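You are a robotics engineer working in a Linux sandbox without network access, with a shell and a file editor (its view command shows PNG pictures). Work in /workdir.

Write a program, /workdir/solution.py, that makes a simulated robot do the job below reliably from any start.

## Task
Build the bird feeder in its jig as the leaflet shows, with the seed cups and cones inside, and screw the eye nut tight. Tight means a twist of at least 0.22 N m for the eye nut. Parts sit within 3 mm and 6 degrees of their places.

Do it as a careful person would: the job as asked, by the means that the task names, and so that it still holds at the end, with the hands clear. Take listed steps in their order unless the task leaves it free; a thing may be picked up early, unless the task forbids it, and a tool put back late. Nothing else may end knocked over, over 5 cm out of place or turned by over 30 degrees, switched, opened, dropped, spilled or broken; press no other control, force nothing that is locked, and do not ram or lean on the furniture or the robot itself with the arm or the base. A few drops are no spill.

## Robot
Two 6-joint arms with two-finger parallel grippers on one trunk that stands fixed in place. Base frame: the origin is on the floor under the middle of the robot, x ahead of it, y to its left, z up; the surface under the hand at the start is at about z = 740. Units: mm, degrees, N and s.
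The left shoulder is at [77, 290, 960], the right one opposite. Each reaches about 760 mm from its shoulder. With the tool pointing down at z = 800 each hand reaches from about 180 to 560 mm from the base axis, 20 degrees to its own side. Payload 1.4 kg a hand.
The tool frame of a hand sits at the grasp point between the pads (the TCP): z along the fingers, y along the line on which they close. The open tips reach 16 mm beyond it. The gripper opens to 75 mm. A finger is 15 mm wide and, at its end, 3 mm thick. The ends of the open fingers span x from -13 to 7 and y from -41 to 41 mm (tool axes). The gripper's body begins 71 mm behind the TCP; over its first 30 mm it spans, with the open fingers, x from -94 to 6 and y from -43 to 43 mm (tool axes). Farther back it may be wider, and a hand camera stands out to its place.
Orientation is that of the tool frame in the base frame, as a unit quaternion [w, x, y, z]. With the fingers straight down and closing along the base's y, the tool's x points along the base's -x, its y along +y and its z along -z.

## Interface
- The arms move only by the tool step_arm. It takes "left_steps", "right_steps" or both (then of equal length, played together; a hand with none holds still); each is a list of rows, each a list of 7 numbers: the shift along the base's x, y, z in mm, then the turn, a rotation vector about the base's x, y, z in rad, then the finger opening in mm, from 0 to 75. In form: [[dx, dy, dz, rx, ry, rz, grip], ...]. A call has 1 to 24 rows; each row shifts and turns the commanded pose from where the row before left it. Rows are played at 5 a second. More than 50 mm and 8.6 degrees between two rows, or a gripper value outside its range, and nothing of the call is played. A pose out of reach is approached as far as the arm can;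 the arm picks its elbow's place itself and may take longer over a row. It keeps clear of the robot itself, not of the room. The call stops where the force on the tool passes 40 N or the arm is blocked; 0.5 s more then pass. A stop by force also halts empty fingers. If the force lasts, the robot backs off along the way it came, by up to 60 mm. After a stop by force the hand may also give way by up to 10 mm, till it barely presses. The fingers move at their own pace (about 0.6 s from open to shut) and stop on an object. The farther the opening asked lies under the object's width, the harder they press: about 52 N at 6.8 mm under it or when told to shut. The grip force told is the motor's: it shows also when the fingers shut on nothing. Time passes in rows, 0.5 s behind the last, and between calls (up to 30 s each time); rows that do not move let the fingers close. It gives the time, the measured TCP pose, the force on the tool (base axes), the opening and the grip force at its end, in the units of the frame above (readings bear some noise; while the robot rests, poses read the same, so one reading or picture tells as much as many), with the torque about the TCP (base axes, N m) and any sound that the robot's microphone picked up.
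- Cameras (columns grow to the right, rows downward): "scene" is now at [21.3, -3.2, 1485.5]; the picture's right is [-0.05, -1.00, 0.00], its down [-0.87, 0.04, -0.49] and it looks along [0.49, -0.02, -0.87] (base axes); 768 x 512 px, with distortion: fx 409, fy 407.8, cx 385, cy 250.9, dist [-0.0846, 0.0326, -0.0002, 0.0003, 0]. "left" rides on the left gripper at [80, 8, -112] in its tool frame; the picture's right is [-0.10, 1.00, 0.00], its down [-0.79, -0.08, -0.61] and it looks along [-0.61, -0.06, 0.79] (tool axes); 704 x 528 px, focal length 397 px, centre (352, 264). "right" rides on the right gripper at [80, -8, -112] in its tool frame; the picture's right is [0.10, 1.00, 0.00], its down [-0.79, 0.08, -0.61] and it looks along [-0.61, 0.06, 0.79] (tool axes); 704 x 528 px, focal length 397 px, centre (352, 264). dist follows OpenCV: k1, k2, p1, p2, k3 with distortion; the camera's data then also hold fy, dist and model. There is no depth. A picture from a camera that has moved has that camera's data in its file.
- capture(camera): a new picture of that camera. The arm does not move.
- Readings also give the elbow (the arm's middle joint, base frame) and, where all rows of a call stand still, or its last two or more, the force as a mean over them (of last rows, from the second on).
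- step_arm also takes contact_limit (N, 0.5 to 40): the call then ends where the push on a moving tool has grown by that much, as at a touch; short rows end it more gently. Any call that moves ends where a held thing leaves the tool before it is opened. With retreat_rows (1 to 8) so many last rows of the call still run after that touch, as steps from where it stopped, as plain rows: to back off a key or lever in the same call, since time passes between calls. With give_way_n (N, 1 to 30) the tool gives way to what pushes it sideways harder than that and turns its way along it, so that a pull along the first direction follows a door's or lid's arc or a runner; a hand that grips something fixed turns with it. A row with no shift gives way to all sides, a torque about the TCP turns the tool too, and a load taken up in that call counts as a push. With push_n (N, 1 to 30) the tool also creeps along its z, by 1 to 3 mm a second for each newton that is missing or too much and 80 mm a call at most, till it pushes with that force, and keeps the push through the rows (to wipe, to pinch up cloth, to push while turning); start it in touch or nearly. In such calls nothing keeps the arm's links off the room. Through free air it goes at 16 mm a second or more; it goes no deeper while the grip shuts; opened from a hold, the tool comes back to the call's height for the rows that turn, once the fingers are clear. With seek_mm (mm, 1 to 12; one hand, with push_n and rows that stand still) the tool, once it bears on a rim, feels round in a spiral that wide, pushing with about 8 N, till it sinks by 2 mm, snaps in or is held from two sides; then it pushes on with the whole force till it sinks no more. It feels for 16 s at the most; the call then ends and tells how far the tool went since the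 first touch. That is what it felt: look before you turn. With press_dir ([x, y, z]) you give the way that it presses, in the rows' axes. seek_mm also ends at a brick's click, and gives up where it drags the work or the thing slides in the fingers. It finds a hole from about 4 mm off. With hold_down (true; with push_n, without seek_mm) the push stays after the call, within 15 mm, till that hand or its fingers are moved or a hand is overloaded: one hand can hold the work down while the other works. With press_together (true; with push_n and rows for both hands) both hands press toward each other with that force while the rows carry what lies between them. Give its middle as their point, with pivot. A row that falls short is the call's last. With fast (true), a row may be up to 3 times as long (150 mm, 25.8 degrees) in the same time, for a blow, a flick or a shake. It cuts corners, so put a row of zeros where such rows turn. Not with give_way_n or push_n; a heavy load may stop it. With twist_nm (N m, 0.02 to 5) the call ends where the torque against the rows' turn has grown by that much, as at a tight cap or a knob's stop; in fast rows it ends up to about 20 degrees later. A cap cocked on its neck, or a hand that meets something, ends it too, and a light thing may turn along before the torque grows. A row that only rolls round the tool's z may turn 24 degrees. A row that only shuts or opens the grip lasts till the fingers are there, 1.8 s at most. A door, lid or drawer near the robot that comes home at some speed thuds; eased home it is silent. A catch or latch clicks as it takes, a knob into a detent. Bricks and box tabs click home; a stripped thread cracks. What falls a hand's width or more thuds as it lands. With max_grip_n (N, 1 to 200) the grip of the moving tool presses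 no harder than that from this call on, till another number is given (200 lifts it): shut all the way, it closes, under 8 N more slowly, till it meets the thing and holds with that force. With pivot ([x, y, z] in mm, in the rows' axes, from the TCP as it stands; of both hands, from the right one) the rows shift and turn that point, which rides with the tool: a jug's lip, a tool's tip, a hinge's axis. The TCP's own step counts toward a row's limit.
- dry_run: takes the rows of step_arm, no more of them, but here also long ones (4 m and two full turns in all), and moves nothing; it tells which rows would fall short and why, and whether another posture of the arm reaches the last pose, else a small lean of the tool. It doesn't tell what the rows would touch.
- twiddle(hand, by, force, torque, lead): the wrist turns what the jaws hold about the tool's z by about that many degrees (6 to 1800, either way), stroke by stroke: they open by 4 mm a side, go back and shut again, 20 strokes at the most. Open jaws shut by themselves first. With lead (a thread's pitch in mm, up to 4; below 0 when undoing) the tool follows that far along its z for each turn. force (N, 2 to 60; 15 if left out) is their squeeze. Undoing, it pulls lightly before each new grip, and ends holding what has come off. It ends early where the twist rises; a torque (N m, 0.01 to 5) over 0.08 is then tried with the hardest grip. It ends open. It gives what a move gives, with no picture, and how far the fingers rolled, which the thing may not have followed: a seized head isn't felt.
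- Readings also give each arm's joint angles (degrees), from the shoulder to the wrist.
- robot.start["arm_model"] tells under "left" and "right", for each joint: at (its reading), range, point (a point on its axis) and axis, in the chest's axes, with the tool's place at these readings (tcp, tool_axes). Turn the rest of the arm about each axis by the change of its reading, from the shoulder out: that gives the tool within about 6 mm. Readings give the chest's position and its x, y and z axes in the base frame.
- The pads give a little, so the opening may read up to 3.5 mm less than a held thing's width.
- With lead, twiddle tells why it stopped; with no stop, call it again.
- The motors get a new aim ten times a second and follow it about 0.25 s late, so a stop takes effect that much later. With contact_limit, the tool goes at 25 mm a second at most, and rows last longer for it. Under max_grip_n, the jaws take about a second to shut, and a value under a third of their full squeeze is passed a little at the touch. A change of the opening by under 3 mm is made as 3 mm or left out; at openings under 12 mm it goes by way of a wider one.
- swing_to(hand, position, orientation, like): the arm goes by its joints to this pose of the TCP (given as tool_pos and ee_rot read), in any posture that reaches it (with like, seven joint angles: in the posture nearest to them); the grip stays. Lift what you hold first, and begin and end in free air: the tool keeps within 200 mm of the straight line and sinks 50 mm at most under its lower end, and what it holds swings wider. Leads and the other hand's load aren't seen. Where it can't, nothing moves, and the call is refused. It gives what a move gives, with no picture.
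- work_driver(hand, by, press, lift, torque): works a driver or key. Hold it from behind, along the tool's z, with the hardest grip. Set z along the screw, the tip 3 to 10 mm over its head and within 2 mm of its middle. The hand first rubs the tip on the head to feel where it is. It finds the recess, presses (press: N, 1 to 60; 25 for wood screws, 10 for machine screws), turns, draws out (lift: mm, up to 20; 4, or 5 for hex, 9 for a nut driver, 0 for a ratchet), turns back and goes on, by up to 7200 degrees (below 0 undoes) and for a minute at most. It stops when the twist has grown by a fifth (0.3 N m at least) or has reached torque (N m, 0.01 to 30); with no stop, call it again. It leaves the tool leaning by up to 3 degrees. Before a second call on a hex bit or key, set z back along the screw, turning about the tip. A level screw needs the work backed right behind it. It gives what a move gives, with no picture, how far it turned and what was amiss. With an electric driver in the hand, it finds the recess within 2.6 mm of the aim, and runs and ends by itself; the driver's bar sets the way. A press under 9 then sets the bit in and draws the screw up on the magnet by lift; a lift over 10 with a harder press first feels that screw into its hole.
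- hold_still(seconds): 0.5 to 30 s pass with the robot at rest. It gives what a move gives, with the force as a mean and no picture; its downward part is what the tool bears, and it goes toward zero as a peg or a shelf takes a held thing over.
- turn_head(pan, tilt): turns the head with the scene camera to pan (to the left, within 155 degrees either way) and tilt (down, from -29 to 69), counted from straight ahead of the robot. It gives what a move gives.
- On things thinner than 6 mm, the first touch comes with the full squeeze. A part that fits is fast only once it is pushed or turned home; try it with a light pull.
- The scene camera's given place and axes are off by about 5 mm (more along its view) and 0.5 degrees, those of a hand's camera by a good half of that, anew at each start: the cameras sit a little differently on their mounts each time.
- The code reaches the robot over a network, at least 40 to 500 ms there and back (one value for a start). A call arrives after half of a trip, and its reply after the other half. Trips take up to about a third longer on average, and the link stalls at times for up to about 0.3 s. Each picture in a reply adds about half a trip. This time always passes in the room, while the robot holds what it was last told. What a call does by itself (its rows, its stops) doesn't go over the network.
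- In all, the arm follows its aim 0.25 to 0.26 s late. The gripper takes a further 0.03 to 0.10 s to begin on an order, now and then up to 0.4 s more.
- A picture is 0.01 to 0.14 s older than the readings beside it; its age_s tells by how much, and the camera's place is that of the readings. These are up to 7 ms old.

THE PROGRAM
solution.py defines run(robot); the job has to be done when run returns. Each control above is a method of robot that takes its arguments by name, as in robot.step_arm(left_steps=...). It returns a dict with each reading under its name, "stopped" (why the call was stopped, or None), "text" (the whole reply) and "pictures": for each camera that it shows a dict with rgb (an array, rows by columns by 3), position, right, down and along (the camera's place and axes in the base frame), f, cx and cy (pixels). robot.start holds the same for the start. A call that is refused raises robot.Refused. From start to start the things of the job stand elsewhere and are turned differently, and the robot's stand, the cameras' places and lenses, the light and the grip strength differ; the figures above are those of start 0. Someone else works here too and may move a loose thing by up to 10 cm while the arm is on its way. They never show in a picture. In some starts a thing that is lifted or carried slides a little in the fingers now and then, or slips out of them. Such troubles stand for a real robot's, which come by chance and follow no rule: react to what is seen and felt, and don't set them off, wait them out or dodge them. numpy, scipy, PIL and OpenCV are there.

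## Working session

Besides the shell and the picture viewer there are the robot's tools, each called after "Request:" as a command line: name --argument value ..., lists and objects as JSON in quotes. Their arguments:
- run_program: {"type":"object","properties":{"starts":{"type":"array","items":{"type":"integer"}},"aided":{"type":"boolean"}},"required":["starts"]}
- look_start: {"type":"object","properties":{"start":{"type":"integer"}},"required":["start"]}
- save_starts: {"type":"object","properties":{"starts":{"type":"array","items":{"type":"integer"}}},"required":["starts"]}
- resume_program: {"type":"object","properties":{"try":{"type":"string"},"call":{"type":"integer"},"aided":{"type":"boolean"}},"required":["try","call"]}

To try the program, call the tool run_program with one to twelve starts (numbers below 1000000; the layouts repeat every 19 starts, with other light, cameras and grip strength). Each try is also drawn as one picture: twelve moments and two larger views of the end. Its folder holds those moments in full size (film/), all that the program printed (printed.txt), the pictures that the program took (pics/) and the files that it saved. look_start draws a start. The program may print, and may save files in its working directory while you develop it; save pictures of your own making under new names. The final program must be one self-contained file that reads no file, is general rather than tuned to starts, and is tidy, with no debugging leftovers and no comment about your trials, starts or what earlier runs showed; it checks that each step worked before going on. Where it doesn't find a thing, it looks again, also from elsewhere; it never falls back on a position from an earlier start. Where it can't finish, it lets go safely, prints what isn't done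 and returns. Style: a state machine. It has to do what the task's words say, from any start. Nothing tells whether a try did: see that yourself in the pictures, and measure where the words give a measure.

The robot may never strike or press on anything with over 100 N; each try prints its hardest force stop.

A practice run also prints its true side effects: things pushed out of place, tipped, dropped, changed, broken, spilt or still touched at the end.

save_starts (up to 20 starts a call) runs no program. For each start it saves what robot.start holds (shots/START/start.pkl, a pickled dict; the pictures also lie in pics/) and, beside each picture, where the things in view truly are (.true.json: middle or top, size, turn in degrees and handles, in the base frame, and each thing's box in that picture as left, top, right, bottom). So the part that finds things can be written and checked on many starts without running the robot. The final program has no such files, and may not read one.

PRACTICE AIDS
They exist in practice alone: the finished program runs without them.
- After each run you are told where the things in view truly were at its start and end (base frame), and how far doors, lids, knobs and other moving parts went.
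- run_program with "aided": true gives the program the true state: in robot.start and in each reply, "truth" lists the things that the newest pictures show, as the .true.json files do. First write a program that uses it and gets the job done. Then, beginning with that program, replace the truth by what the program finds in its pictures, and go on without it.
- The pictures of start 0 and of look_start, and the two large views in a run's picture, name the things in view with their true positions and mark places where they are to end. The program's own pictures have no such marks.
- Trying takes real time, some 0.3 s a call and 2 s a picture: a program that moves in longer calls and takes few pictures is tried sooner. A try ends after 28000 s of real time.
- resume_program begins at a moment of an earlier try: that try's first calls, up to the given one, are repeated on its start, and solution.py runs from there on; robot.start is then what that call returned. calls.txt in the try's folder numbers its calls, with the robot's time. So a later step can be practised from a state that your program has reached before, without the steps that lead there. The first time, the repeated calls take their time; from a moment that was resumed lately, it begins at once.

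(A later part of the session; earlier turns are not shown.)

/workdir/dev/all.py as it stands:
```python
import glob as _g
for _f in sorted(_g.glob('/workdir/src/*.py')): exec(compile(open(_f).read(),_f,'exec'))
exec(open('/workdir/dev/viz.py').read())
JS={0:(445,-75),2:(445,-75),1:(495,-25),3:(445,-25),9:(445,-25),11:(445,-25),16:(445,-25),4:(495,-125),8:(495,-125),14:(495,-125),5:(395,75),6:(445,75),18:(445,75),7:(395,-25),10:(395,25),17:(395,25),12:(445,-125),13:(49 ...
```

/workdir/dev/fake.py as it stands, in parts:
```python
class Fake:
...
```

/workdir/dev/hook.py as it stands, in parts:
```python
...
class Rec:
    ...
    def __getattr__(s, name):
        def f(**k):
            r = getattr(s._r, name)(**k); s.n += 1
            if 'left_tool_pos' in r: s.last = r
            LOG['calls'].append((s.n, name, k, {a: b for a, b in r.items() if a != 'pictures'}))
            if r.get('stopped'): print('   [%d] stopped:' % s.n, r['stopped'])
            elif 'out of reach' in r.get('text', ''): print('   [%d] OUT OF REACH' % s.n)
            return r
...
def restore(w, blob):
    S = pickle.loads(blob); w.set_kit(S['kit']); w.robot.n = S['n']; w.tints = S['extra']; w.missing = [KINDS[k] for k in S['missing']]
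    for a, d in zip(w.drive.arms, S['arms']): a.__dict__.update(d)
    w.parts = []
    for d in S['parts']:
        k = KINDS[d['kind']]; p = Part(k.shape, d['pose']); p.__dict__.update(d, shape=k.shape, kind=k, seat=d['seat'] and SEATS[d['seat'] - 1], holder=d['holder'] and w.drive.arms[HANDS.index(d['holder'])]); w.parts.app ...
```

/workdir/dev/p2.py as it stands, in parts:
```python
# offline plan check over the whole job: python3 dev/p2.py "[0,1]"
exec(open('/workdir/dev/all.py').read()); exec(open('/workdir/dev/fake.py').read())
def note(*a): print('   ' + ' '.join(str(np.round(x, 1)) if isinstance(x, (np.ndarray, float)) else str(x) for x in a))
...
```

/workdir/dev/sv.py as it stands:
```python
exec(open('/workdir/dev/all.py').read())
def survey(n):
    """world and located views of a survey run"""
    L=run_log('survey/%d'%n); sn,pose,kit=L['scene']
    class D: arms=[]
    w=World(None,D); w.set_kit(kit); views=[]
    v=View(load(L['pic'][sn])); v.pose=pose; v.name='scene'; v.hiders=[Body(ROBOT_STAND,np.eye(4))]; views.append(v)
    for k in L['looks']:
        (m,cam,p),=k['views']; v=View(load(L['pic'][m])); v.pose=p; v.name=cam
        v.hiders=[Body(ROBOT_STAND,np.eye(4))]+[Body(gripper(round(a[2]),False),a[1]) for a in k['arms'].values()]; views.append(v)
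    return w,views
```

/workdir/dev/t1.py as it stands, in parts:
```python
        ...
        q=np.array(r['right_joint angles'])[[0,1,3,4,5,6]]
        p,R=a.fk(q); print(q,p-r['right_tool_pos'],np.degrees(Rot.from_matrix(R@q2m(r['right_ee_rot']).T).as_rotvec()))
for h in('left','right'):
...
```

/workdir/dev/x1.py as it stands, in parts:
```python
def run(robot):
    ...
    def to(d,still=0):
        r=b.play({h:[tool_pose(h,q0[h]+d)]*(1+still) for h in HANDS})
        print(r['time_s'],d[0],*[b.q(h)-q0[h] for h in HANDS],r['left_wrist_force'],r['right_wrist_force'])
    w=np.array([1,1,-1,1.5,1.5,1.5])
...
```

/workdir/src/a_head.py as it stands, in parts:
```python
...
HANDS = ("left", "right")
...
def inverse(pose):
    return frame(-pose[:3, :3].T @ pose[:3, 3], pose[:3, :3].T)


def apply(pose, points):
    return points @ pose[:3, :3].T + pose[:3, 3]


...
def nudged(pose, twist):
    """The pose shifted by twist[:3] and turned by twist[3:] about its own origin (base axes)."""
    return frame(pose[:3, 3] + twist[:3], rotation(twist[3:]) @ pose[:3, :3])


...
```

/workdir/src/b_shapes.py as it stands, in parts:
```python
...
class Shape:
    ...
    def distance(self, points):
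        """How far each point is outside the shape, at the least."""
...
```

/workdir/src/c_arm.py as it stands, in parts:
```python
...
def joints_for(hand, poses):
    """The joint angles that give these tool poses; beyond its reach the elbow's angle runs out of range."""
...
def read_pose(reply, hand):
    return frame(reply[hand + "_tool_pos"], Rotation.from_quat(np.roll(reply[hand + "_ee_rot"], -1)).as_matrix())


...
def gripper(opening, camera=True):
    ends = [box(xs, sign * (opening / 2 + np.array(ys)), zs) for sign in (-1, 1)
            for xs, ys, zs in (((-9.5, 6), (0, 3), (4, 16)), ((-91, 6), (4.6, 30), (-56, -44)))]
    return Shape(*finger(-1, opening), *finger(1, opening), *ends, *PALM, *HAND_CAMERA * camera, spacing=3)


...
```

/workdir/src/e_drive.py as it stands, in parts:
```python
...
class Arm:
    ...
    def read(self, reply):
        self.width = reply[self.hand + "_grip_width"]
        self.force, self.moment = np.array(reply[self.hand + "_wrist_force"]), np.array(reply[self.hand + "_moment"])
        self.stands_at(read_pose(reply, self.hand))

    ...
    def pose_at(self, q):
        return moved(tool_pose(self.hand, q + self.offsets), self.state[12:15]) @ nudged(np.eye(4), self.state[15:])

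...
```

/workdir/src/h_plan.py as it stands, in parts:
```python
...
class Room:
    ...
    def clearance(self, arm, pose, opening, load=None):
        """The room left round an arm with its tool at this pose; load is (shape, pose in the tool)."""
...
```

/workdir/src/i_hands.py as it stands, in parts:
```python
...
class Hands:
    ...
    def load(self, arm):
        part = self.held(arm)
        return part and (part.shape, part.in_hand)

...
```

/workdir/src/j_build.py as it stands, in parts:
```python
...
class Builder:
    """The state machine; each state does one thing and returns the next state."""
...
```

```bash
cd /workdir && cat > dev/t24.py <<'E'
exec(open('/workdir/dev/all.py').read()); exec(open('/workdir/dev/fake.py').read())
hook=open('/workdir/dev/hook.py').read(); exec(hook)
L=pickle.load(open('runs/019_start38/log.pkl','rb'))
r=Fake(0); b=Builder(r); w=b.world; restore(w,L['snaps'][103])
for c in L['calls'][102:112]:
    print(c[0],c[1],{k:(len(v) if hasattr(v,'__len__') else v) for k,v in c[2].items()}, c[3].get('right_tool_pos'),c[3].get('right_wrist_force'),c[3].get('left_tool_pos'),c[3].get('text','')[-150:].replace('\n',' ') if 'sound' in c[3].get('text','') else '')
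for n in (104,105,106):
    c=L['calls'][n-1]
    for hand in HANDS:
        rows=c[2].get(hand+'_steps')
        if rows is None: continue
        arm=b.drive.arms[HANDS.index(hand)]; T=read_pose(L['calls'][n-2][3],hand) if hand+'_tool_pos' in L['calls'][n-2][3] else None
        room=w.room(arm)
        for row in rows:
            for k in range(3):
                T=nudged(T,np.array(row[:6])/3); P=arm.pose_at(joints_for(hand,T))
                cl=room.clearance(arm,P,14)
            print(n,hand,(P[:3,3]-w.kit[:3,3]).round(),P[:3,2].round(2),P[:3,0].round(2),'%.1f'%cl, joints_for(hand,T).round())
E
python3 dev/t24.py
```

```text
103 step_arm {'left_steps': 1} [334.8, -254.4, 838.3] [-0.6, 0.4, 0.7] [340.7, -120.3, 857.4] 
104 step_arm {'left_steps': 23} [334.5, -254.4, 838.4] [0.4, -0.3, 0.5] [295.4, 459.3, 1006.2] 
105 step_arm {'right_steps': 24} [294.4, 147.6, 850.1] [-1.9, -2.9, -0.1] [295.6, 459.4, 1006.1] 
106 step_arm {'right_steps': 1} [294.6, 147.6, 849.4] [-1.6, -3.5, -0.3] [295.6, 459.4, 1006.1] 
107 step_arm {'right_steps': 1} [294.8, 148.5, 849.6] [-2.2, -4.1, 0.3] [295.5, 459.3, 1006.1] 
108 capture {'camera': 5} None None None 
109 step_arm {'right_steps': 19, 'contact_limit': 15} [312.2, 149.5, 779.7] [-0.7, 0.4, 0.2] [295.5, 459.3, 1006.2] 
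110 capture {'camera': 5} None None None 
111 step_arm {'right_steps': 14} [310.6, 150.8, 773.8] [1.4, 2.2, -0.1] [295.5, 459.3, 1006.2] 
112 step_arm {'right_steps': 2} [312.5, 153.7, 774.5] [-2.4, -2.9, -0.2] [295.5, 459.3, 1006.2] 
104 left [-106.  -25.   58.] [ 0.07  0.09 -0.99] [-1.    0.01 -0.07] -inf [52. 73. 20. 88. 92. 55.]
104 left [-88. -14.  73.] [ 0.08  0.07 -0.99] [-1.    0.01 -0.08] -inf [49. 72. 20. 88. 92. 52.]
104 left [-62.   5.  96.] [ 0.11  0.03 -0.99] [-0.99  0.   -0.11] -inf [45. 69. 20. 88. 91. 49.]
104 left [-44.  33. 107.] [ 0.1   0.04 -0.99] [-1.   0.  -0.1] -inf [42. 66. 23. 88. 91. 45.]
104 left [-29.  63. 118.] [ 0.09  0.05 -1.  ] [-1.    0.01 -0.09] -inf [38. 63. 26. 88. 91. 41.]
104 left [-15.  93. 128.] [ 0.08  0.05 -1.  ] [-1.    0.01 -0.08] -inf [34. 60. 30. 88. 91. 37.]
104 left [ -4. 125. 138.] [ 0.07  0.05 -1.  ] [-1.    0.01 -0.07] -inf [31. 57. 33. 88. 90. 34.]
104 left [  4. 157. 147.] [ 0.06  0.05 -1.  ] [-1.    0.01 -0.06] -inf [27. 55. 36. 87. 90. 30.]
104 left [ 10. 190. 157.] [ 0.06  0.05 -1.  ] [-1.    0.01 -0.06] -inf [23. 52. 40. 87. 90. 26.]
104 left [ 12. 223. 166.] [ 0.05  0.05 -1.  ] [-1.    0.01 -0.05] -inf [19. 49. 43. 87. 90. 22.]
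104 left [ 12. 257. 175.] [ 0.04  0.05 -1.  ] [-1.    0.01 -0.04] 14.0 [15. 46. 46. 86. 89. 18.]
104 left [  8. 290. 183.] [ 0.03  0.05 -1.  ] [-1.    0.01 -0.03] 14.0 [11. 43. 50. 86. 89. 14.]
104 left [  2. 323. 191.] [ 0.03  0.05 -1.  ] [-1.    0.01 -0.03] 14.0 [ 7. 39. 54. 86. 89.  9.]
104 left [ -8. 356. 199.] [ 0.02  0.05 -1.  ] [-1.    0.01 -0.02] 14.0 [ 2. 36. 57. 85. 88.  5.]
104 left [-21. 388. 205.] [ 0.02  0.04 -1.  ] [-1.    0.01 -0.02] 14.0 [-2. 33. 61. 85. 88.  1.]
104 left [-37. 418. 212.] [ 0.01  0.04 -1.  ] [-1.    0.01 -0.01] 14.0 [-7. 29. 65. 85. 88. -4.]
104 left [-56. 446. 217.] [ 0.01  0.03 -1.  ] [-1.    0.01 -0.01] 14.0 [-11.  26.  69.  84.  88.  -9.]
104 left [-78. 473. 222.] [ 0.    0.03 -1.  ] [-1.    0.01 -0.  ] 14.0 [-16.  22.  73.  84.  87. -13.]
104 left [-104.  497.  226.] [ 0.    0.02 -1.  ] [-1.    0.01 -0.  ] 14.0 [-21.  19.  77.  83.  87. -18.]
104 left [-131.  518.  229.] [ 0.    0.01 -1.  ] [-1.    0.01 -0.  ] 14.0 [-26.  15.  82.  83.  86. -24.]
104 left [-151.  530.  230.] [ 0.    0.01 -1.  ] [-1.    0.01 -0.  ] 14.0 [-30.  12.  85.  83.  86. -27.]
104 left [-162.  535.  231.] [ 0.    0.01 -1.  ] [-1.    0.01 -0.  ] 14.0 [-32.  11.  86.  83.  86. -29.]
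104 left [-162.  535.  231.] [ 0.    0.01 -1.  ] [-1.    0.01 -0.  ] 14.0 [-32.  11.  86.  83.  86. -29.]
105 right [-104. -185.   72.] [-0.06  0.87 -0.49] [-0.71 -0.38 -0.59] 14.0 [-14.  35. 107.  68.  35. -77.]
105 right [-101. -184.   85.] [-0.06  0.85 -0.53] [-0.7  -0.41 -0.58] 14.0 [-13.  32. 106.  69.  36. -74.]
105 right [ -95. -173.   86.] [-0.12  0.81 -0.58] [-0.73 -0.47 -0.49] 14.0 [ -9.  34. 102.  69.  40. -67.]
105 right [ -87. -159.   90.] [-0.17  0.75 -0.63] [-0.75 -0.52 -0.41] 14.0 [ -5.  34.  98.  70.  43. -60.]
105 right [ -79. -144.   96.] [-0.21  0.69 -0.69] [-0.77 -0.55 -0.32] 1.5 [ -1.  35.  93.  71.  47. -52.]
105 right [ -71. -125.  102.] [-0.24  0.62 -0.74] [-0.78 -0.58 -0.23] -5.0 [  4.  36.  89.  71.  51. -43.]
105 right [ -64. -103.  110.] [-0.25  0.55 -0.8 ] [-0.8  -0.58 -0.15] -16.0 [  9.  37.  84.  72.  55. -35.]
105 right [-59. -77. 119.] [-0.24  0.48 -0.85] [-0.82 -0.57 -0.09] -20.7 [ 14.  38.  79.  73.  59. -26.]
105 right [-55. -47. 129.] [-0.22  0.4  -0.89] [-0.84 -0.54 -0.04] -28.4 [ 19.  39.  73.  74.  64. -16.]
105 right [-55. -14. 140.] [-0.17  0.34 -0.92] [-0.87 -0.5  -0.02] -16.9 [24. 40. 68. 75. 68. -6.]
105 right [-57.  20. 152.] [-0.12  0.29 -0.95] [-0.9  -0.44 -0.02] -17.8 [29. 41. 63. 75. 73.  3.]
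105 right [-63.  53. 164.] [-0.06  0.25 -0.97] [-0.92 -0.38 -0.04] -14.6 [34. 42. 58. 76. 77. 12.]
105 right [-71.  85. 176.] [ 0.01  0.23 -0.97] [-0.95 -0.31 -0.08] -10.5 [39. 43. 53. 77. 81. 21.]
105 right [-82. 117. 188.] [ 0.08  0.22 -0.97] [-0.96 -0.24 -0.13] -14.3 [44. 44. 48. 77. 85. 29.]
105 right [-95. 147. 202.] [ 0.15  0.22 -0.97] [-0.97 -0.17 -0.18] -16.1 [48. 44. 44. 78. 88. 37.]
105 right [-110.  176.  215.] [ 0.21  0.23 -0.95] [-0.97 -0.09 -0.23] -13.9 [52. 45. 39. 79. 92. 45.]
105 right [-128.  204.  230.] [ 0.27  0.25 -0.93] [-0.96 -0.01 -0.28] -15.4 [57. 46. 35. 79. 95. 53.]
105 right [-147.  229.  245.] [ 0.33  0.27 -0.9 ] [-0.95  0.07 -0.32] -16.5 [61. 47. 30. 80. 99. 60.]
105 right [-148.  234.  214.] [ 0.3   0.23 -0.93] [-0.95  0.06 -0.29] -18.5 [61. 51. 30. 80. 99. 61.]
105 right [-147.  235.  179.] [ 0.27  0.17 -0.95] [-0.96  0.05 -0.26] -15.4 [61. 55. 30. 80. 99. 61.]
105 right [-148.  234.  143.] [ 0.24  0.11 -0.97] [-0.97  0.03 -0.23] -12.4 [61. 59. 30. 80. 99. 61.]
105 right [-150.  230.  108.] [ 0.2   0.05 -0.98] [-0.98  0.02 -0.2 ] -9.8 [61. 63. 30. 80. 99. 61.]
105 right [-152.  226.   84.] [ 0.18  0.01 -0.98] [-0.98  0.01 -0.18] -15.7 [61. 66. 30. 80. 99. 61.]
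105 right [-153.  224.   72.] [ 0.17 -0.01 -0.99] [-0.99  0.01 -0.17] -13.9 [61. 67. 30. 80. 99. 61.]
106 right [-151.  224.   75.] [ 0.18 -0.   -0.98] [-0.98 -0.02 -0.18] -15.3 [61. 66. 31. 79. 99. 60.]
```

View /workdir/runs/019_start38/film/10_221s.png

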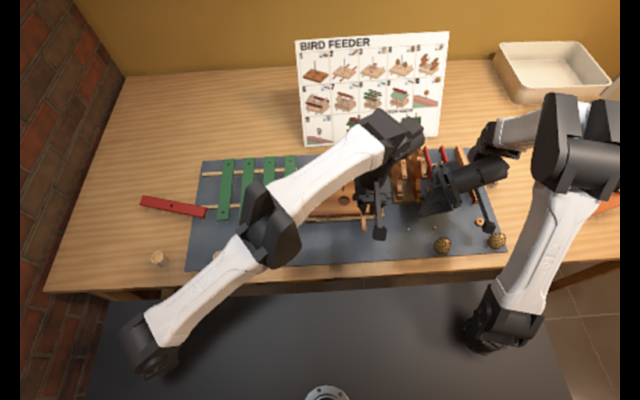

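```bash
cd /workdir && cat > dev/t24.py <<'E'
exec(open('/workdir/dev/all.py').read()); exec(open('/workdir/dev/fake.py').read())
hook=open('/workdir/dev/hook.py').read(); exec(hook)
L=pickle.load(open('runs/019_start38/log.pkl','rb'))
r=Fake(0); b=Builder(r); w=b.world; restore(w,L['snaps'][103])
for n in (104,105,106):
    c=L['calls'][n-1]
    for a in b.drive.arms: a.read(L['calls'][n-2][3])
    for hand in HANDS:
        rows=c[2].get(hand+'_steps')
        if rows is None: continue
        arm=b.drive.arms[HANDS.index(hand)]; T=read_pose(L['calls'][n-2][3],hand)
        room=w.room(arm); rod_=apply(w.kit,np.c_[np.zeros((30,2)),np.linspace(0,147,30)])
        for row in rows:
            cl=[];rd=[]
            for k in range(3):
                T=nudged(T,np.array(row[:6])/3); P=arm.pose_at(joints_for(hand,T))
                cl.append(room.clearance(arm,P,14)); rd.append(gripper(14).distance(apply(inverse(P),rod_)).min()-3)
            print(n,hand,(P[:3,3]-w.kit[:3,3]).round(),P[:3,2].round(2),np.round(cl,1),np.round(rd,1), joints_for(hand,T).round())
for c in L['calls'][102:107]: print(c[3]['text'][-300:])
E
python3 dev/t24.py; ls runs/019_start38/pics | tail -12
```

```text
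104 left [-106.  -25.   58.] [ 0.07  0.09 -0.99] [-inf -inf -inf] [11.9 11.  10.2] [52. 73. 20. 88. 92. 55.]
104 left [-88. -14.  73.] [ 0.08  0.07 -0.99] [-inf -inf -inf] [ 4.8 -0.5 -4. ] [49. 72. 20. 88. 92. 52.]
104 left [-62.   5.  96.] [ 0.11  0.03 -0.99] [-inf -inf -inf] [-5.4  1.7  3.6] [45. 69. 20. 88. 91. 49.]
104 left [-44.  33. 107.] [ 0.1   0.04 -0.99] [-inf -inf -inf] [-4.6 -6.1 -0.6] [42. 66. 23. 88. 91. 45.]
104 left [-29.  63. 118.] [ 0.09  0.05 -1.  ] [-inf -inf -inf] [ 7.  11.5 21.5] [38. 63. 26. 88. 91. 41.]
104 left [-15.  93. 128.] [ 0.08  0.05 -1.  ] [-inf -inf -inf] [25.9 33.9 42.5] [34. 60. 30. 88. 91. 37.]
104 left [ -4. 125. 138.] [ 0.07  0.05 -1.  ] [-inf -inf -inf] [51.7 62.3 72.9] [31. 57. 33. 88. 90. 34.]
104 left [  4. 157. 147.] [ 0.06  0.05 -1.  ] [-inf -inf -inf] [ 83.8  94.7 105.6] [27. 55. 36. 87. 90. 30.]
104 left [ 10. 190. 157.] [ 0.06  0.05 -1.  ] [-inf -inf -inf] [116.8 127.9 139. ] [23. 52. 40. 87. 90. 26.]
104 left [ 12. 223. 166.] [ 0.05  0.05 -1.  ] [-inf -inf -inf] [149.1 158.9 168.8] [19. 49. 43. 87. 90. 22.]
104 left [ 12. 257. 175.] [ 0.04  0.05 -1.  ] [-inf  14.  14.] [178.8 188.7 198.6] [15. 46. 46. 86. 89. 18.]
104 left [  8. 290. 183.] [ 0.03  0.05 -1.  ] [14. 14. 14.] [208.5 218.4 228.3] [11. 43. 50. 86. 89. 14.]
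104 left [  2. 323. 191.] [ 0.03  0.05 -1.  ] [14. 14. 14.] [238.1 247.9 257.7] [ 7. 39. 54. 86. 89.  9.]
104 left [ -8. 356. 199.] [ 0.02  0.05 -1.  ] [14. 14. 14.] [267.3 277.  286.6] [ 2. 36. 57. 85. 88.  5.]
104 left [-21. 388. 205.] [ 0.02  0.04 -1.  ] [14. 14. 14.] [295.9 305.2 314.5] [-2. 33. 61. 85. 88.  1.]
104 left [-37. 418. 212.] [ 0.01  0.04 -1.  ] [14. 14. 14.] [323.5 332.4 341.4] [-7. 29. 65. 85. 88. -4.]
104 left [-56. 446. 217.] [ 0.01  0.03 -1.  ] [14. 14. 14.] [349.8 358.3 366.7] [-11.  26.  69.  84.  88.  -9.]
104 left [-78. 473. 222.] [ 0.    0.03 -1.  ] [14. 14. 14.] [374.6 382.4 390.2] [-16.  22.  73.  84.  87. -13.]
104 left [-104.  497.  226.] [ 0.    0.02 -1.  ] [14. 14. 14.] [397.3 404.5 411.6] [-21.  19.  77.  83.  87. -18.]
104 left [-131.  518.  229.] [ 0.    0.01 -1.  ] [14. 14. 14.] [417.8 424.  430.3] [-26.  15.  82.  83.  86. -24.]
104 left [-151.  530.  230.] [ 0.    0.01 -1.  ] [14. 14. 14.] [433.9 437.5 441.1] [-30.  12.  85.  83.  86. -27.]
104 left [-162.  535.  231.] [ 0.    0.01 -1.  ] [14. 14. 14.] [442.8 444.4 446. ] [-32.  11.  86.  83.  86. -29.]
104 left [-162.  535.  231.] [ 0.    0.01 -1.  ] [14. 14. 14.] [446. 446. 446.] [-32.  11.  86.  83.  86. -29.]
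105 right [-104. -185.   72.] [-0.06  0.87 -0.49] [14. 14. 14.] [135.6 135.  134.5] [-14.  35. 107.  68.  35. -77.]
105 right [-101. -184.   85.] [-0.06  0.85 -0.53] [14. 14. 14.] [134.3 133.5 133.4] [-13.  32. 106.  69.  36. -74.]
105 right [ -95. -173.   86.] [-0.12  0.81 -0.58] [14. 14. 14.] [130.3 127.2 125.1] [ -9.  34. 102.  69.  40. -67.]
105 right [ -87. -159.   90.] [-0.17  0.75 -0.63] [14. 14. 14.] [122.4 117.5 110. ] [ -5.  34.  98.  70.  43. -60.]
105 right [ -79. -144.   96.] [-0.21  0.69 -0.69] [14. 14. 14.] [102.4  95.1  88. ] [ -1.  35.  93.  71.  47. -52.]
105 right [ -71. -125.  102.] [-0.24  0.62 -0.74] [14. 14. 14.] [81.1 74.5 68.3] [  4.  36.  89.  71.  51. -43.]
105 right [ -64. -103.  110.] [-0.25  0.55 -0.8 ] [14. 14. 14.] [62.4 56.9 51.7] [  9.  37.  84.  72.  55. -35.]
105 right [-59. -77. 119.] [-0.24  0.48 -0.85] [14. 14. 14.] [43.8 36.3 29.3] [ 14.  38.  79.  73.  59. -26.]
105 right [-55. -47. 129.] [-0.22  0.4  -0.89] [14. 14. 14.] [22.9 18.2 15.7] [ 19.  39.  73.  74.  64. -16.]
105 right [-55. -14. 140.] [-0.17  0.34 -0.92] [14.  14.  13.4] [15.1 12.7 12.7] [24. 40. 68. 75. 68. -6.]
105 right [-57.  20. 152.] [-0.12  0.29 -0.95] [12.7 14.  14. ] [11.8 14.2 24.4] [29. 41. 63. 75. 73.  3.]
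105 right [-63.  53. 164.] [-0.06  0.25 -0.97] [14. 14. 14.] [35.1 37.7 40.5] [34. 42. 58. 76. 77. 12.]
105 right [-71.  85. 176.] [ 0.01  0.23 -0.97] [14. 14. 14.] [46.  56.9 62.5] [39. 43. 53. 77. 81. 21.]
105 right [-82. 117. 188.] [ 0.08  0.22 -0.97] [14. 14. 14.] [70.6 81.4 89. ] [44. 44. 48. 77. 85. 29.]
105 right [-95. 147. 201.] [ 0.14  0.22 -0.97] [14. 14. 14.] [ 99.5 109.9 120. ] [48. 44. 44. 78. 88. 37.]
105 right [-110.  176.  215.] [ 0.21  0.23 -0.95] [14. 14. 14.] [129.9 139.6 149.2] [52. 45. 39. 79. 92. 45.]
105 right [-128.  204.  230.] [ 0.27  0.25 -0.93] [14. 14. 14.] [158.3 167.2 175.9] [57. 46. 35. 79. 95. 53.]
105 right [-147.  229.  245.] [ 0.33  0.27 -0.9 ] [14. 14. 14.] [184.  191.9 199.5] [61. 47. 30. 80. 99. 60.]
105 right [-148.  234.  214.] [ 0.3   0.23 -0.93] [14. 14. 14.] [197.1 195.  193.2] [61. 51. 30. 80. 99. 61.]
105 right [-147.  235.  178.] [ 0.27  0.17 -0.95] [14. 14. 14.] [190.3 187.8 185.7] [61. 55. 30. 80. 99. 61.]
105 right [-148.  234.  143.] [ 0.24  0.11 -0.97] [14. 14. 14.] [183.4 180.3 173.5] [61. 59. 30. 80. 99. 61.]
105 right [-150.  230.  107.] [ 0.2   0.05 -0.98] [14. 14. 14.] [166.6 159.8 153.3] [61. 63. 30. 80. 99. 61.]
105 right [-152.  226.   84.] [ 0.18  0.01 -0.98] [14. 14. 14.] [148.9 144.6 140.3] [61. 66. 30. 80. 99. 61.]
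105 right [-153.  224.   72.] [ 0.17 -0.01 -0.99] [14. 14. 14.] [138.2 136.1 134. ] [61. 67. 30. 80. 99. 61.]
106 right [-153.  223.   72.] [ 0.17 -0.01 -0.99] [14. 14. 14.] [135.5 135.5 135.5] [61. 66. 31. 79. 99. 60.]
orce: 0.0
right_joint angles: [-14.4, 37.9, 0.0, 106.4, 68.5, 34.7, -76.6]
right_elbow: [235.9, -345.1, 1167.9]
left joints allow a turn about the tool's z of: [0.0, -60.0]
chest position: [0.1, -0.1, 960.1]
chest axes: [[1.0, 0.0, 0.0], [0.0, 1.0, 0.0], [0.0, 0.0, 1.0]]
head pan, tilt: [-2.9, 60.2]
t_joint angles: [-14.4, 37.9, 0.0, 106.4, 68.5, 34.7, -76.7]
right_elbow: [235.9, -345.1, 1167.9]
left joints allow a turn about the tool's z of: [90.0, -150.0]
chest position: [0.1, -0.1, 960.1]
chest axes: [[1.0, 0.0, 0.0], [0.0, 1.0, 0.0], [0.0, 0.0, 1.0]]
head pan, tilt: [-2.9, 60.2]
heard: thud
_force: 0.1
right_joint angles: [61.2, 66.1, 0.0, 31.2, 79.1, 99.4, 59.4]
right_elbow: [186.1, -71.0, 1067.1]
right joints allow a turn about the tool's z of: [50.0, -10.0]
chest position: [0.1, -0.1, 960.1]
chest axes: [[1.0, 0.0, 0.0], [0.0, 1.0, 0.0], [0.0, 0.0, 1.0]]
head pan, tilt: [-2.9, 60.2]
_force: 0.0
right_joint angles: [61.2, 66.2, 0.0, 31.1, 79.1, 99.4, 59.4]
right_elbow: [186.1, -70.9, 1066.1]
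right joints allow a turn about the tool's z of: [50.0, -10.0]
chest position: [0.1, -0.1, 960.1]
chest axes: [[1.0, 0.0, 0.0], [0.0, 1.0, 0.0], [0.0, 0.0, 1.0]]
head pan, tilt: [-2.9, 60.2]
_force: 0.1
right_joint angles: [61.2, 66.9, 0.0, 29.7, 79.8, 99.4, 59.4]
right_elbow: [187.0, -69.9, 1063.0]
right joints allow a turn about the tool's z of: [50.0, -10.0]
chest position: [0.1, -0.1, 960.1]
chest axes: [[1.0, 0.0, 0.0], [0.0, 1.0, 0.0], [0.0, 0.0, 1.0]]
head pan, tilt: [-2.9, 60.2]
117_right.json
117_right.png
124_left.json
124_left.png
125_right.json
125_right.png
133_right.json
133_right.png
135_right.json
135_right.png
141_right.json
141_right.png
```

```bash
cd /workdir && cat dev/t19.py; python3 - <<'E'
import pickle,collections
L=pickle.load(open('runs/019_start50/log.pkl','rb'))
print(list(L['snaps']), collections.Counter(c[1] for c in L['calls']))
rows=sum(len(c[2].get('left_steps',c[2].get('right_steps',[]))) for c in L['calls']); print(rows, rows*.2)
E
ls -la --time-style=full-iso runs/019_start50/pics | awk '{print $7,$9}' | sed -n '4p;50p;100p;200p;300p'; grep -n "survey\|NO PLAN" runs/019_start50/printed.txt runs/019_start38/printed.txt | cut -c1-600; ps aux | head -20; free -m
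```

```text
__name__='x'; exec(open('/workdir/dev/t20.py').read()); exec(open('/workdir/dev/sv.py').read())
ims=[]; OUT={}
for n in eval(sys.argv[1]):
    w,vs=survey(n); t=time.time(); scans=[]; txt=''
    for v in vs:
        for b in v.hiders: b.traced=False
        w.bodies=lambda: w.fixtures+w.solids[:1]+w.parts+v.hiders; scans.append(w.scan(v,v.name))
    places=apply(w.kit,np.array([[x,y,0] for x in range(-215,155,5) for y in range(-560,560,5)]))
    w.take_stock(scans,places,-9); found=sorted(w.parts[12:],key=lambda p:p.kind.name)
    if len(found)!=8: print('LOST',len(w.parts))
    for b in found:
        kind,p,s=b.kind,b.pose,b.score
        txt+=' %s %.1f(%d,%d,%d|%d)'%(kind.name[-4:],s,*(apply(p,kind.shape.centre)-w.kit[:3,3]*(1,1,0)+(*JS[n%19],0)),np.degrees(np.arccos(p[2,2].clip(-1,1))))
        best=max(scans,key=lambda sc:len(Trace(sc.view,sc.bodies+[b],[b],2).owner))
        ims.append(crop(best.view,apply(p,kind.shape.centre),min(kind.shape.radius*1.15+4,110),150,[Body(b.shape,p)],6))
    print(n,txt,round(time.time()-t),flush=True); OUT[n]=[(b.kind.name,inverse(w.kit)@b.pose) for b in found]
stack(ims,sys.argv[2],8); pickle.dump(OUT,open(sys.argv[2][:-4]+'.pkl','wb'))
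[24, 63, 101, 132, 163, 167, 172, 177, 210, 243, 248, 282, 312, 340, 374, 408, 455] Counter({'step_arm': 289, 'capture': 166})
2954 590.8000000000001
00:00:00.000000000 000_left.json
00:00:00.000000000 060_left.json
00:00:00.000000000 141_right.json
00:00:00.000000000 307_right.json
00:00:00.000000000 459_right.json
runs/019_start50/printed.txt:5:   survey [('ridge board', np.float64(6.1), array([-39., 458., -34.]), 4), ('seed cup', np.float64(4.8), array([ 82., 473., -38.]), 3), ('eye nut', np.float64(4.2), array([ -11., -435.,  -26.]), 94), ('ridge beam', np.float64(3.4), array([  40., -358.,   -8.]), 1), ('spacer', np.float64(3.0), array([ -93., -401.,  -25.]), 1), ('cone', np.float64(2.6), array([-207., -206.,  -37.]), 3), ('cone', np.float64(2.0), array([-213.,   43.,  -39.]), 2), ('seed cup', np.float64(1.8), array([-141.,  472.,  -39.]), 1)] missing []
runs/019_start50/printed.txt:82:   NO PLAN seed cup [ 32.   0. -15.]
runs/019_start38/printed.txt:5:   survey [('ridge board', np.float64(5.9), array([ -6., 465., -28.]), 21), ('spacer', np.float64(3.6), array([-106., -355.,  -24.]), 1), ('cone', np.float64(3.3), array([-169., -232.,  -31.]), 1), ('cone', np.float64(3.1), array([-168., -374.,  -30.]), 1), ('seed cup', np.float64(2.9), array([-171.,  312.,  -32.]), 4), ('eye nut', np.float64(2.8), array([   7., -440.,  -27.]), 105), ('ridge beam', np.float64(2.2), array([  40., -361.,   -9.]), 11), ('seed cup', np.float64(2.2), array([-161.,  471.,  -36.]), 1)] missing []
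runs/019_start38/printed.txt:34:   NO PLAN perch [ 81.  45. -10.]
USER       PID %CPU %MEM    VSZ   RSS TTY      STAT START   TIME COMMAND
root         1  0.2  0.3  65956 13592 ?        S<Ll 10:22   0:26 /process_api --firecracker-init --addr 0.0.0.0:2024 --max-ws-buffer-size 32768 --block-local-connections --log-vsock-port 5002 --control-vsock-port 5001 --listen-vsock-port 2024 --tcp-readiness-only --auth-required
root         2  0.0  0.0      0     0 ?        S    10:22   0:00 [kthreadd]
root         3  0.0  0.0      0     0 ?        S    10:22   0:00 [pool_workqueue_release]
root         4  0.0  0.0      0     0 ?        I<   10:22   0:00 [kworker/R-rcu_gp]
root         5  0.0  0.0      0     0 ?        I<   10:22   0:00 [kworker/R-sync_wq]
root         6  0.0  0.0      0     0 ?        I<   10:22   0:00 [kworker/R-kvfree_rcu_reclaim]
root         7  0.0  0.0      0     0 ?        I<   10:22   0:00 [kworker/R-slub_flushwq]
root         8  0.0  0.0      0     0 ?        I<   10:22   0:00 [kworker/R-netns]
root        10  0.0  0.0      0     0 ?        I<   10:22   0:00 [kworker/0:0H-kblockd]
root        13  0.0  0.0      0     0 ?        I<   10:22   0:00 [kworker/R-mm_percpu_wq]
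root        14  0.0  0.0      0     0 ?        S    10:22   0:00 [ksoftirqd/0]
root        15  0.0  0.0      0     0 ?        I    10:22   0:00 [rcu_preempt]
root        16  0.0  0.0      0     0 ?        S    10:22   0:00 [rcu_exp_par_gp_kthread_worker/0]
root        17  0.0  0.0      0     0 ?        S    10:22   0:00 [rcu_exp_gp_kthread_worker]
root        18  0.0  0.0      0     0 ?        S    10:22   0:00 [migration/0]
root        19  0.0  0.0      0     0 ?        I<   10:22   0:00 [kworker/R-vmap_drain]
root        20  0.0  0.0      0     0 ?        I<   10:22   0:00 [kworker/R-vmap_drain_helpers]
root        21  0.0  0.0      0     0 ?        S    10:22   0:00 [cpuhp/0]
root        22  0.0  0.0      0     0 ?        S    10:22   0:00 [cpuhp/1]
               total        used        free      shared  buff/cache   available
Mem:            3984         339        3582          13         281        3645
Swap:              0           0           0
```

```bash
cd /workdir && cat dev/jl.py; cat > dev/t25.py <<'E'
exec(open('/workdir/dev/all.py').read())
L=pickle.load(open(sys.argv[1]+'/log.pkl','rb')); hand=sys.argv[2]; a,b=int(sys.argv[3]),int(sys.argv[4])
prev=None; T=None
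for n,name,k,r in L['calls']:
    if name!='step_arm': continue
    if T is None: T=read_pose(r,hand); continue
    rows=k.get(hand+'_steps')
    if not rows: continue
    for row in rows: T=nudged(T,np.array(row[:6]))
    q=joints_for(hand,read_pose(r,hand))
    if a<=n<=b: print(n,len(rows),[x for x in k if 'steps' not in x],'q',q.round(1),'cmd-q',(joints_for(hand,T)-q).round(2),np.array(r[hand+'_wrist_force']),r['stopped'])
E
python3 dev/t25.py runs/019_start38 right 40 120
```

```text
# joint-level log: python3 dev/jl.py run first last
exec(open('/workdir/dev/all.py').read())
L=run_log(sys.argv[1]); a,b=int(sys.argv[2]),int(sys.argv[3]); prev=None; cmd={}
for n,name,k,r in L['calls']:
    if name!='step_arm': continue
    for h in HANDS:
        if h+'_steps' in k and prev and a<=n<=b:
            p0=read_pose(prev,h); c=p0
            for row in k[h+'_steps']: c=nudged(c,np.array(row[:6]))
            q0=joints_for(h,p0); print(n,h[0],len(k[h+'_steps']),'cmd',joints_for(h,c)-q0,'got',joints_for(h,read_pose(r,h))-q0,np.array(r[h+'_wrist_force']),{x:y for x,y in k.items() if 'steps' not in x},r['time_s'])
    prev=r
40 24 ['contact_limit'] q [21.8 60.6 59.5 42.  99.7 19.7] cmd-q [ 0.14  0.35 -0.23 -0.22 -0.08 -0.43] [ 0.2 -0.2  1.5] None
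41 2 ['contact_limit'] q [21.8 61.3 59.2 41.5 99.7 19.6] cmd-q [ 0.17  0.1   0.24 -0.38 -0.06 -0.41] [-3.8 -1.7  1.7] None
42 12 [] q [21.6 60.5 59.9 41.1 99.6 19.6] cmd-q [ 0.29 -0.03  0.54 -0.06  0.26  0.16] [-3.1 -1.4 -0.2] None
45 12 [] q [21.  62.6 55.9 45.1 98.3 20.1] cmd-q [ 0.18 -0.27  0.72 -0.15  0.11  0.22] [ 0.3  0.1 -0.5] None
46 18 [] q [21.3 60.3 60.5 41.9 98.7 20.3] cmd-q [ 0.18 -0.24  0.25  1.15 -0.24  0.37] [ 2.9  1.1 -0.3] None
49 13 [] q [21.2 62.2 56.6 45.  97.9 18.9] cmd-q [ 0.21  0.09 -0.39  0.38  0.11  0.07] [-2.2 -0.9  0.6] None
50 12 [] q [21.2 62.5 56.2 45.3 97.8 18.6] cmd-q [ 0.18  0.02 -0.71  0.42  0.24  0.27] [4.  0.6 0.3] None
53 12 [] q [20.7 62.6 55.1 46.1 97.5 20. ] cmd-q [ 0.15 -0.08 -0.12 -0.11  0.03  0.32] [ 2.5  0.9 -0.2] None
54 18 [] q [20.9 60.5 59.2 43.6 97.2 20.3] cmd-q [ 0.2  -0.2   0.21  0.06  0.33  0.31] [-2.6 -0.9 -1.3] None
57 13 [] q [20.7 61.7 56.3 44.7 97.2 20.6] cmd-q [ 0.23 -0.23  0.5  -0.13  0.23  0.32] [ 2.2 -0.4  1.3] None
58 12 [] q [20.8 61.3 57.3 44.2 97.3 20.7] cmd-q [ 0.13  0.06 -0.02  0.31  0.22  0.31] [-3.  -1.5  0.2] None
61 12 [] q [21.  62.4 55.6 45.6 98.  20.5] cmd-q [ 0.12  0.23 -0.23  0.24  0.29  0.12] [-2.5 -1.8  0.2] None
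62 18 [] q [21.2 60.5 59.4 43.7 98.1 20.5] cmd-q [ 0.2   0.19 -0.06  0.18  0.25  0.22] [-3.8 -1.5 -0.4] None
65 18 [] q [21.8 57.4 65.5 40.6 98.3 20.1] cmd-q [ 0.11  0.01 -0.09  0.24  0.21  0.  ] [2.  1.1 0. ] None
66 15 [] q [22.1 55.6 69.1 38.6 98.6 20.2] cmd-q [ 0.21  0.1  -0.19  0.53  0.07  0.21] [ 2.8  1.5 -1.4] None
67 2 [] q [22.  55.6 69.  38.6 98.7 20.1] cmd-q [ 0.23  0.08 -0.04  0.17  0.18  0.29] [-1.3 -0.4  0.2] None
68 1 [] q [22.  55.6 69.4 38.6 98.7 20.3] cmd-q [ 0.23  0.07 -0.42  0.18  0.18  0.15] [-0.1  0.  -0.4] None
69 19 [] q [24.5 38.8 73.  52.3 99.4 22.3] cmd-q [ 0.17 -0.28 -0.28  0.28  0.77  0.91] [ 0.7  0.1 -2.1] None
72 1 [] q [24.6 38.7 72.9 52.6 99.5 22.7] cmd-q [ 0.13 -0.12 -0.14  0.06  0.67  0.54] [2.1 1.4 0.7] None
83 16 [] q [-27.4   7.3  90.4  82.8  91.  -27.5] cmd-q [ 0.21 -0.43  0.16  0.53 -0.41 -0.36] [ 1.7  0.1 -0.3] None
85 16 [] q [-14.4  37.9 106.3  68.7  34.9 -76.5] cmd-q [-0.07 -0.04  0.23 -0.57 -0.84 -0.71] [ 0.4 -0.3  1.1] None
105 24 [] q [61.2 66.  31.4 78.9 99.4 59.5] cmd-q [ 0.12  1.4  -2.23  1.25  0.47  0.7 ] [-1.9 -2.9 -0.1] None
106 1 [] q [61.2 66.3 31.  79.2 99.5 59.5] cmd-q [ 0.12  1.09 -1.76  1.01  0.42  0.69] [-1.6 -3.5 -0.3] None
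107 1 [] q [61.2 67.  29.5 79.9 99.5 59.6] cmd-q [ 0.1   0.39 -0.35  0.28  0.41  0.66] [-2.2 -4.1  0.3] None
109 19 ['contact_limit'] q [59.3 69.  41.6 64.4 98.5 58.4] cmd-q [ 0.17  1.11 -1.61  0.74 -0.15 -0.21] [-0.7  0.4  0.2] None
111 14 [] q [59.3 69.4 42.1 63.4 97.7 58.4] cmd-q [ 0.13 -0.2   0.35 -0.24 -0.02  0.17] [ 1.4  2.2 -0.1] None
112 2 [] q [59.3 69.9 41.1 63.4 97.7 58.3] cmd-q [ 0.15  0.34 -0.18  0.6   0.23  0.1 ] [-2.4 -2.9 -0.2] None
113 1 ['max_grip_n'] q [59.3 69.8 41.3 63.5 97.8 58.3] cmd-q [ 0.11  0.37 -0.44  0.57  0.21  0.16] [0.7 2.  0.6] None
114 6 [] q [59.3 70.  35.5 69.5 97.7 58.4] cmd-q [ 0.15 -0.78  0.73 -0.2   0.22  0.05] [-0.5 -0.9 -0.9] None
```

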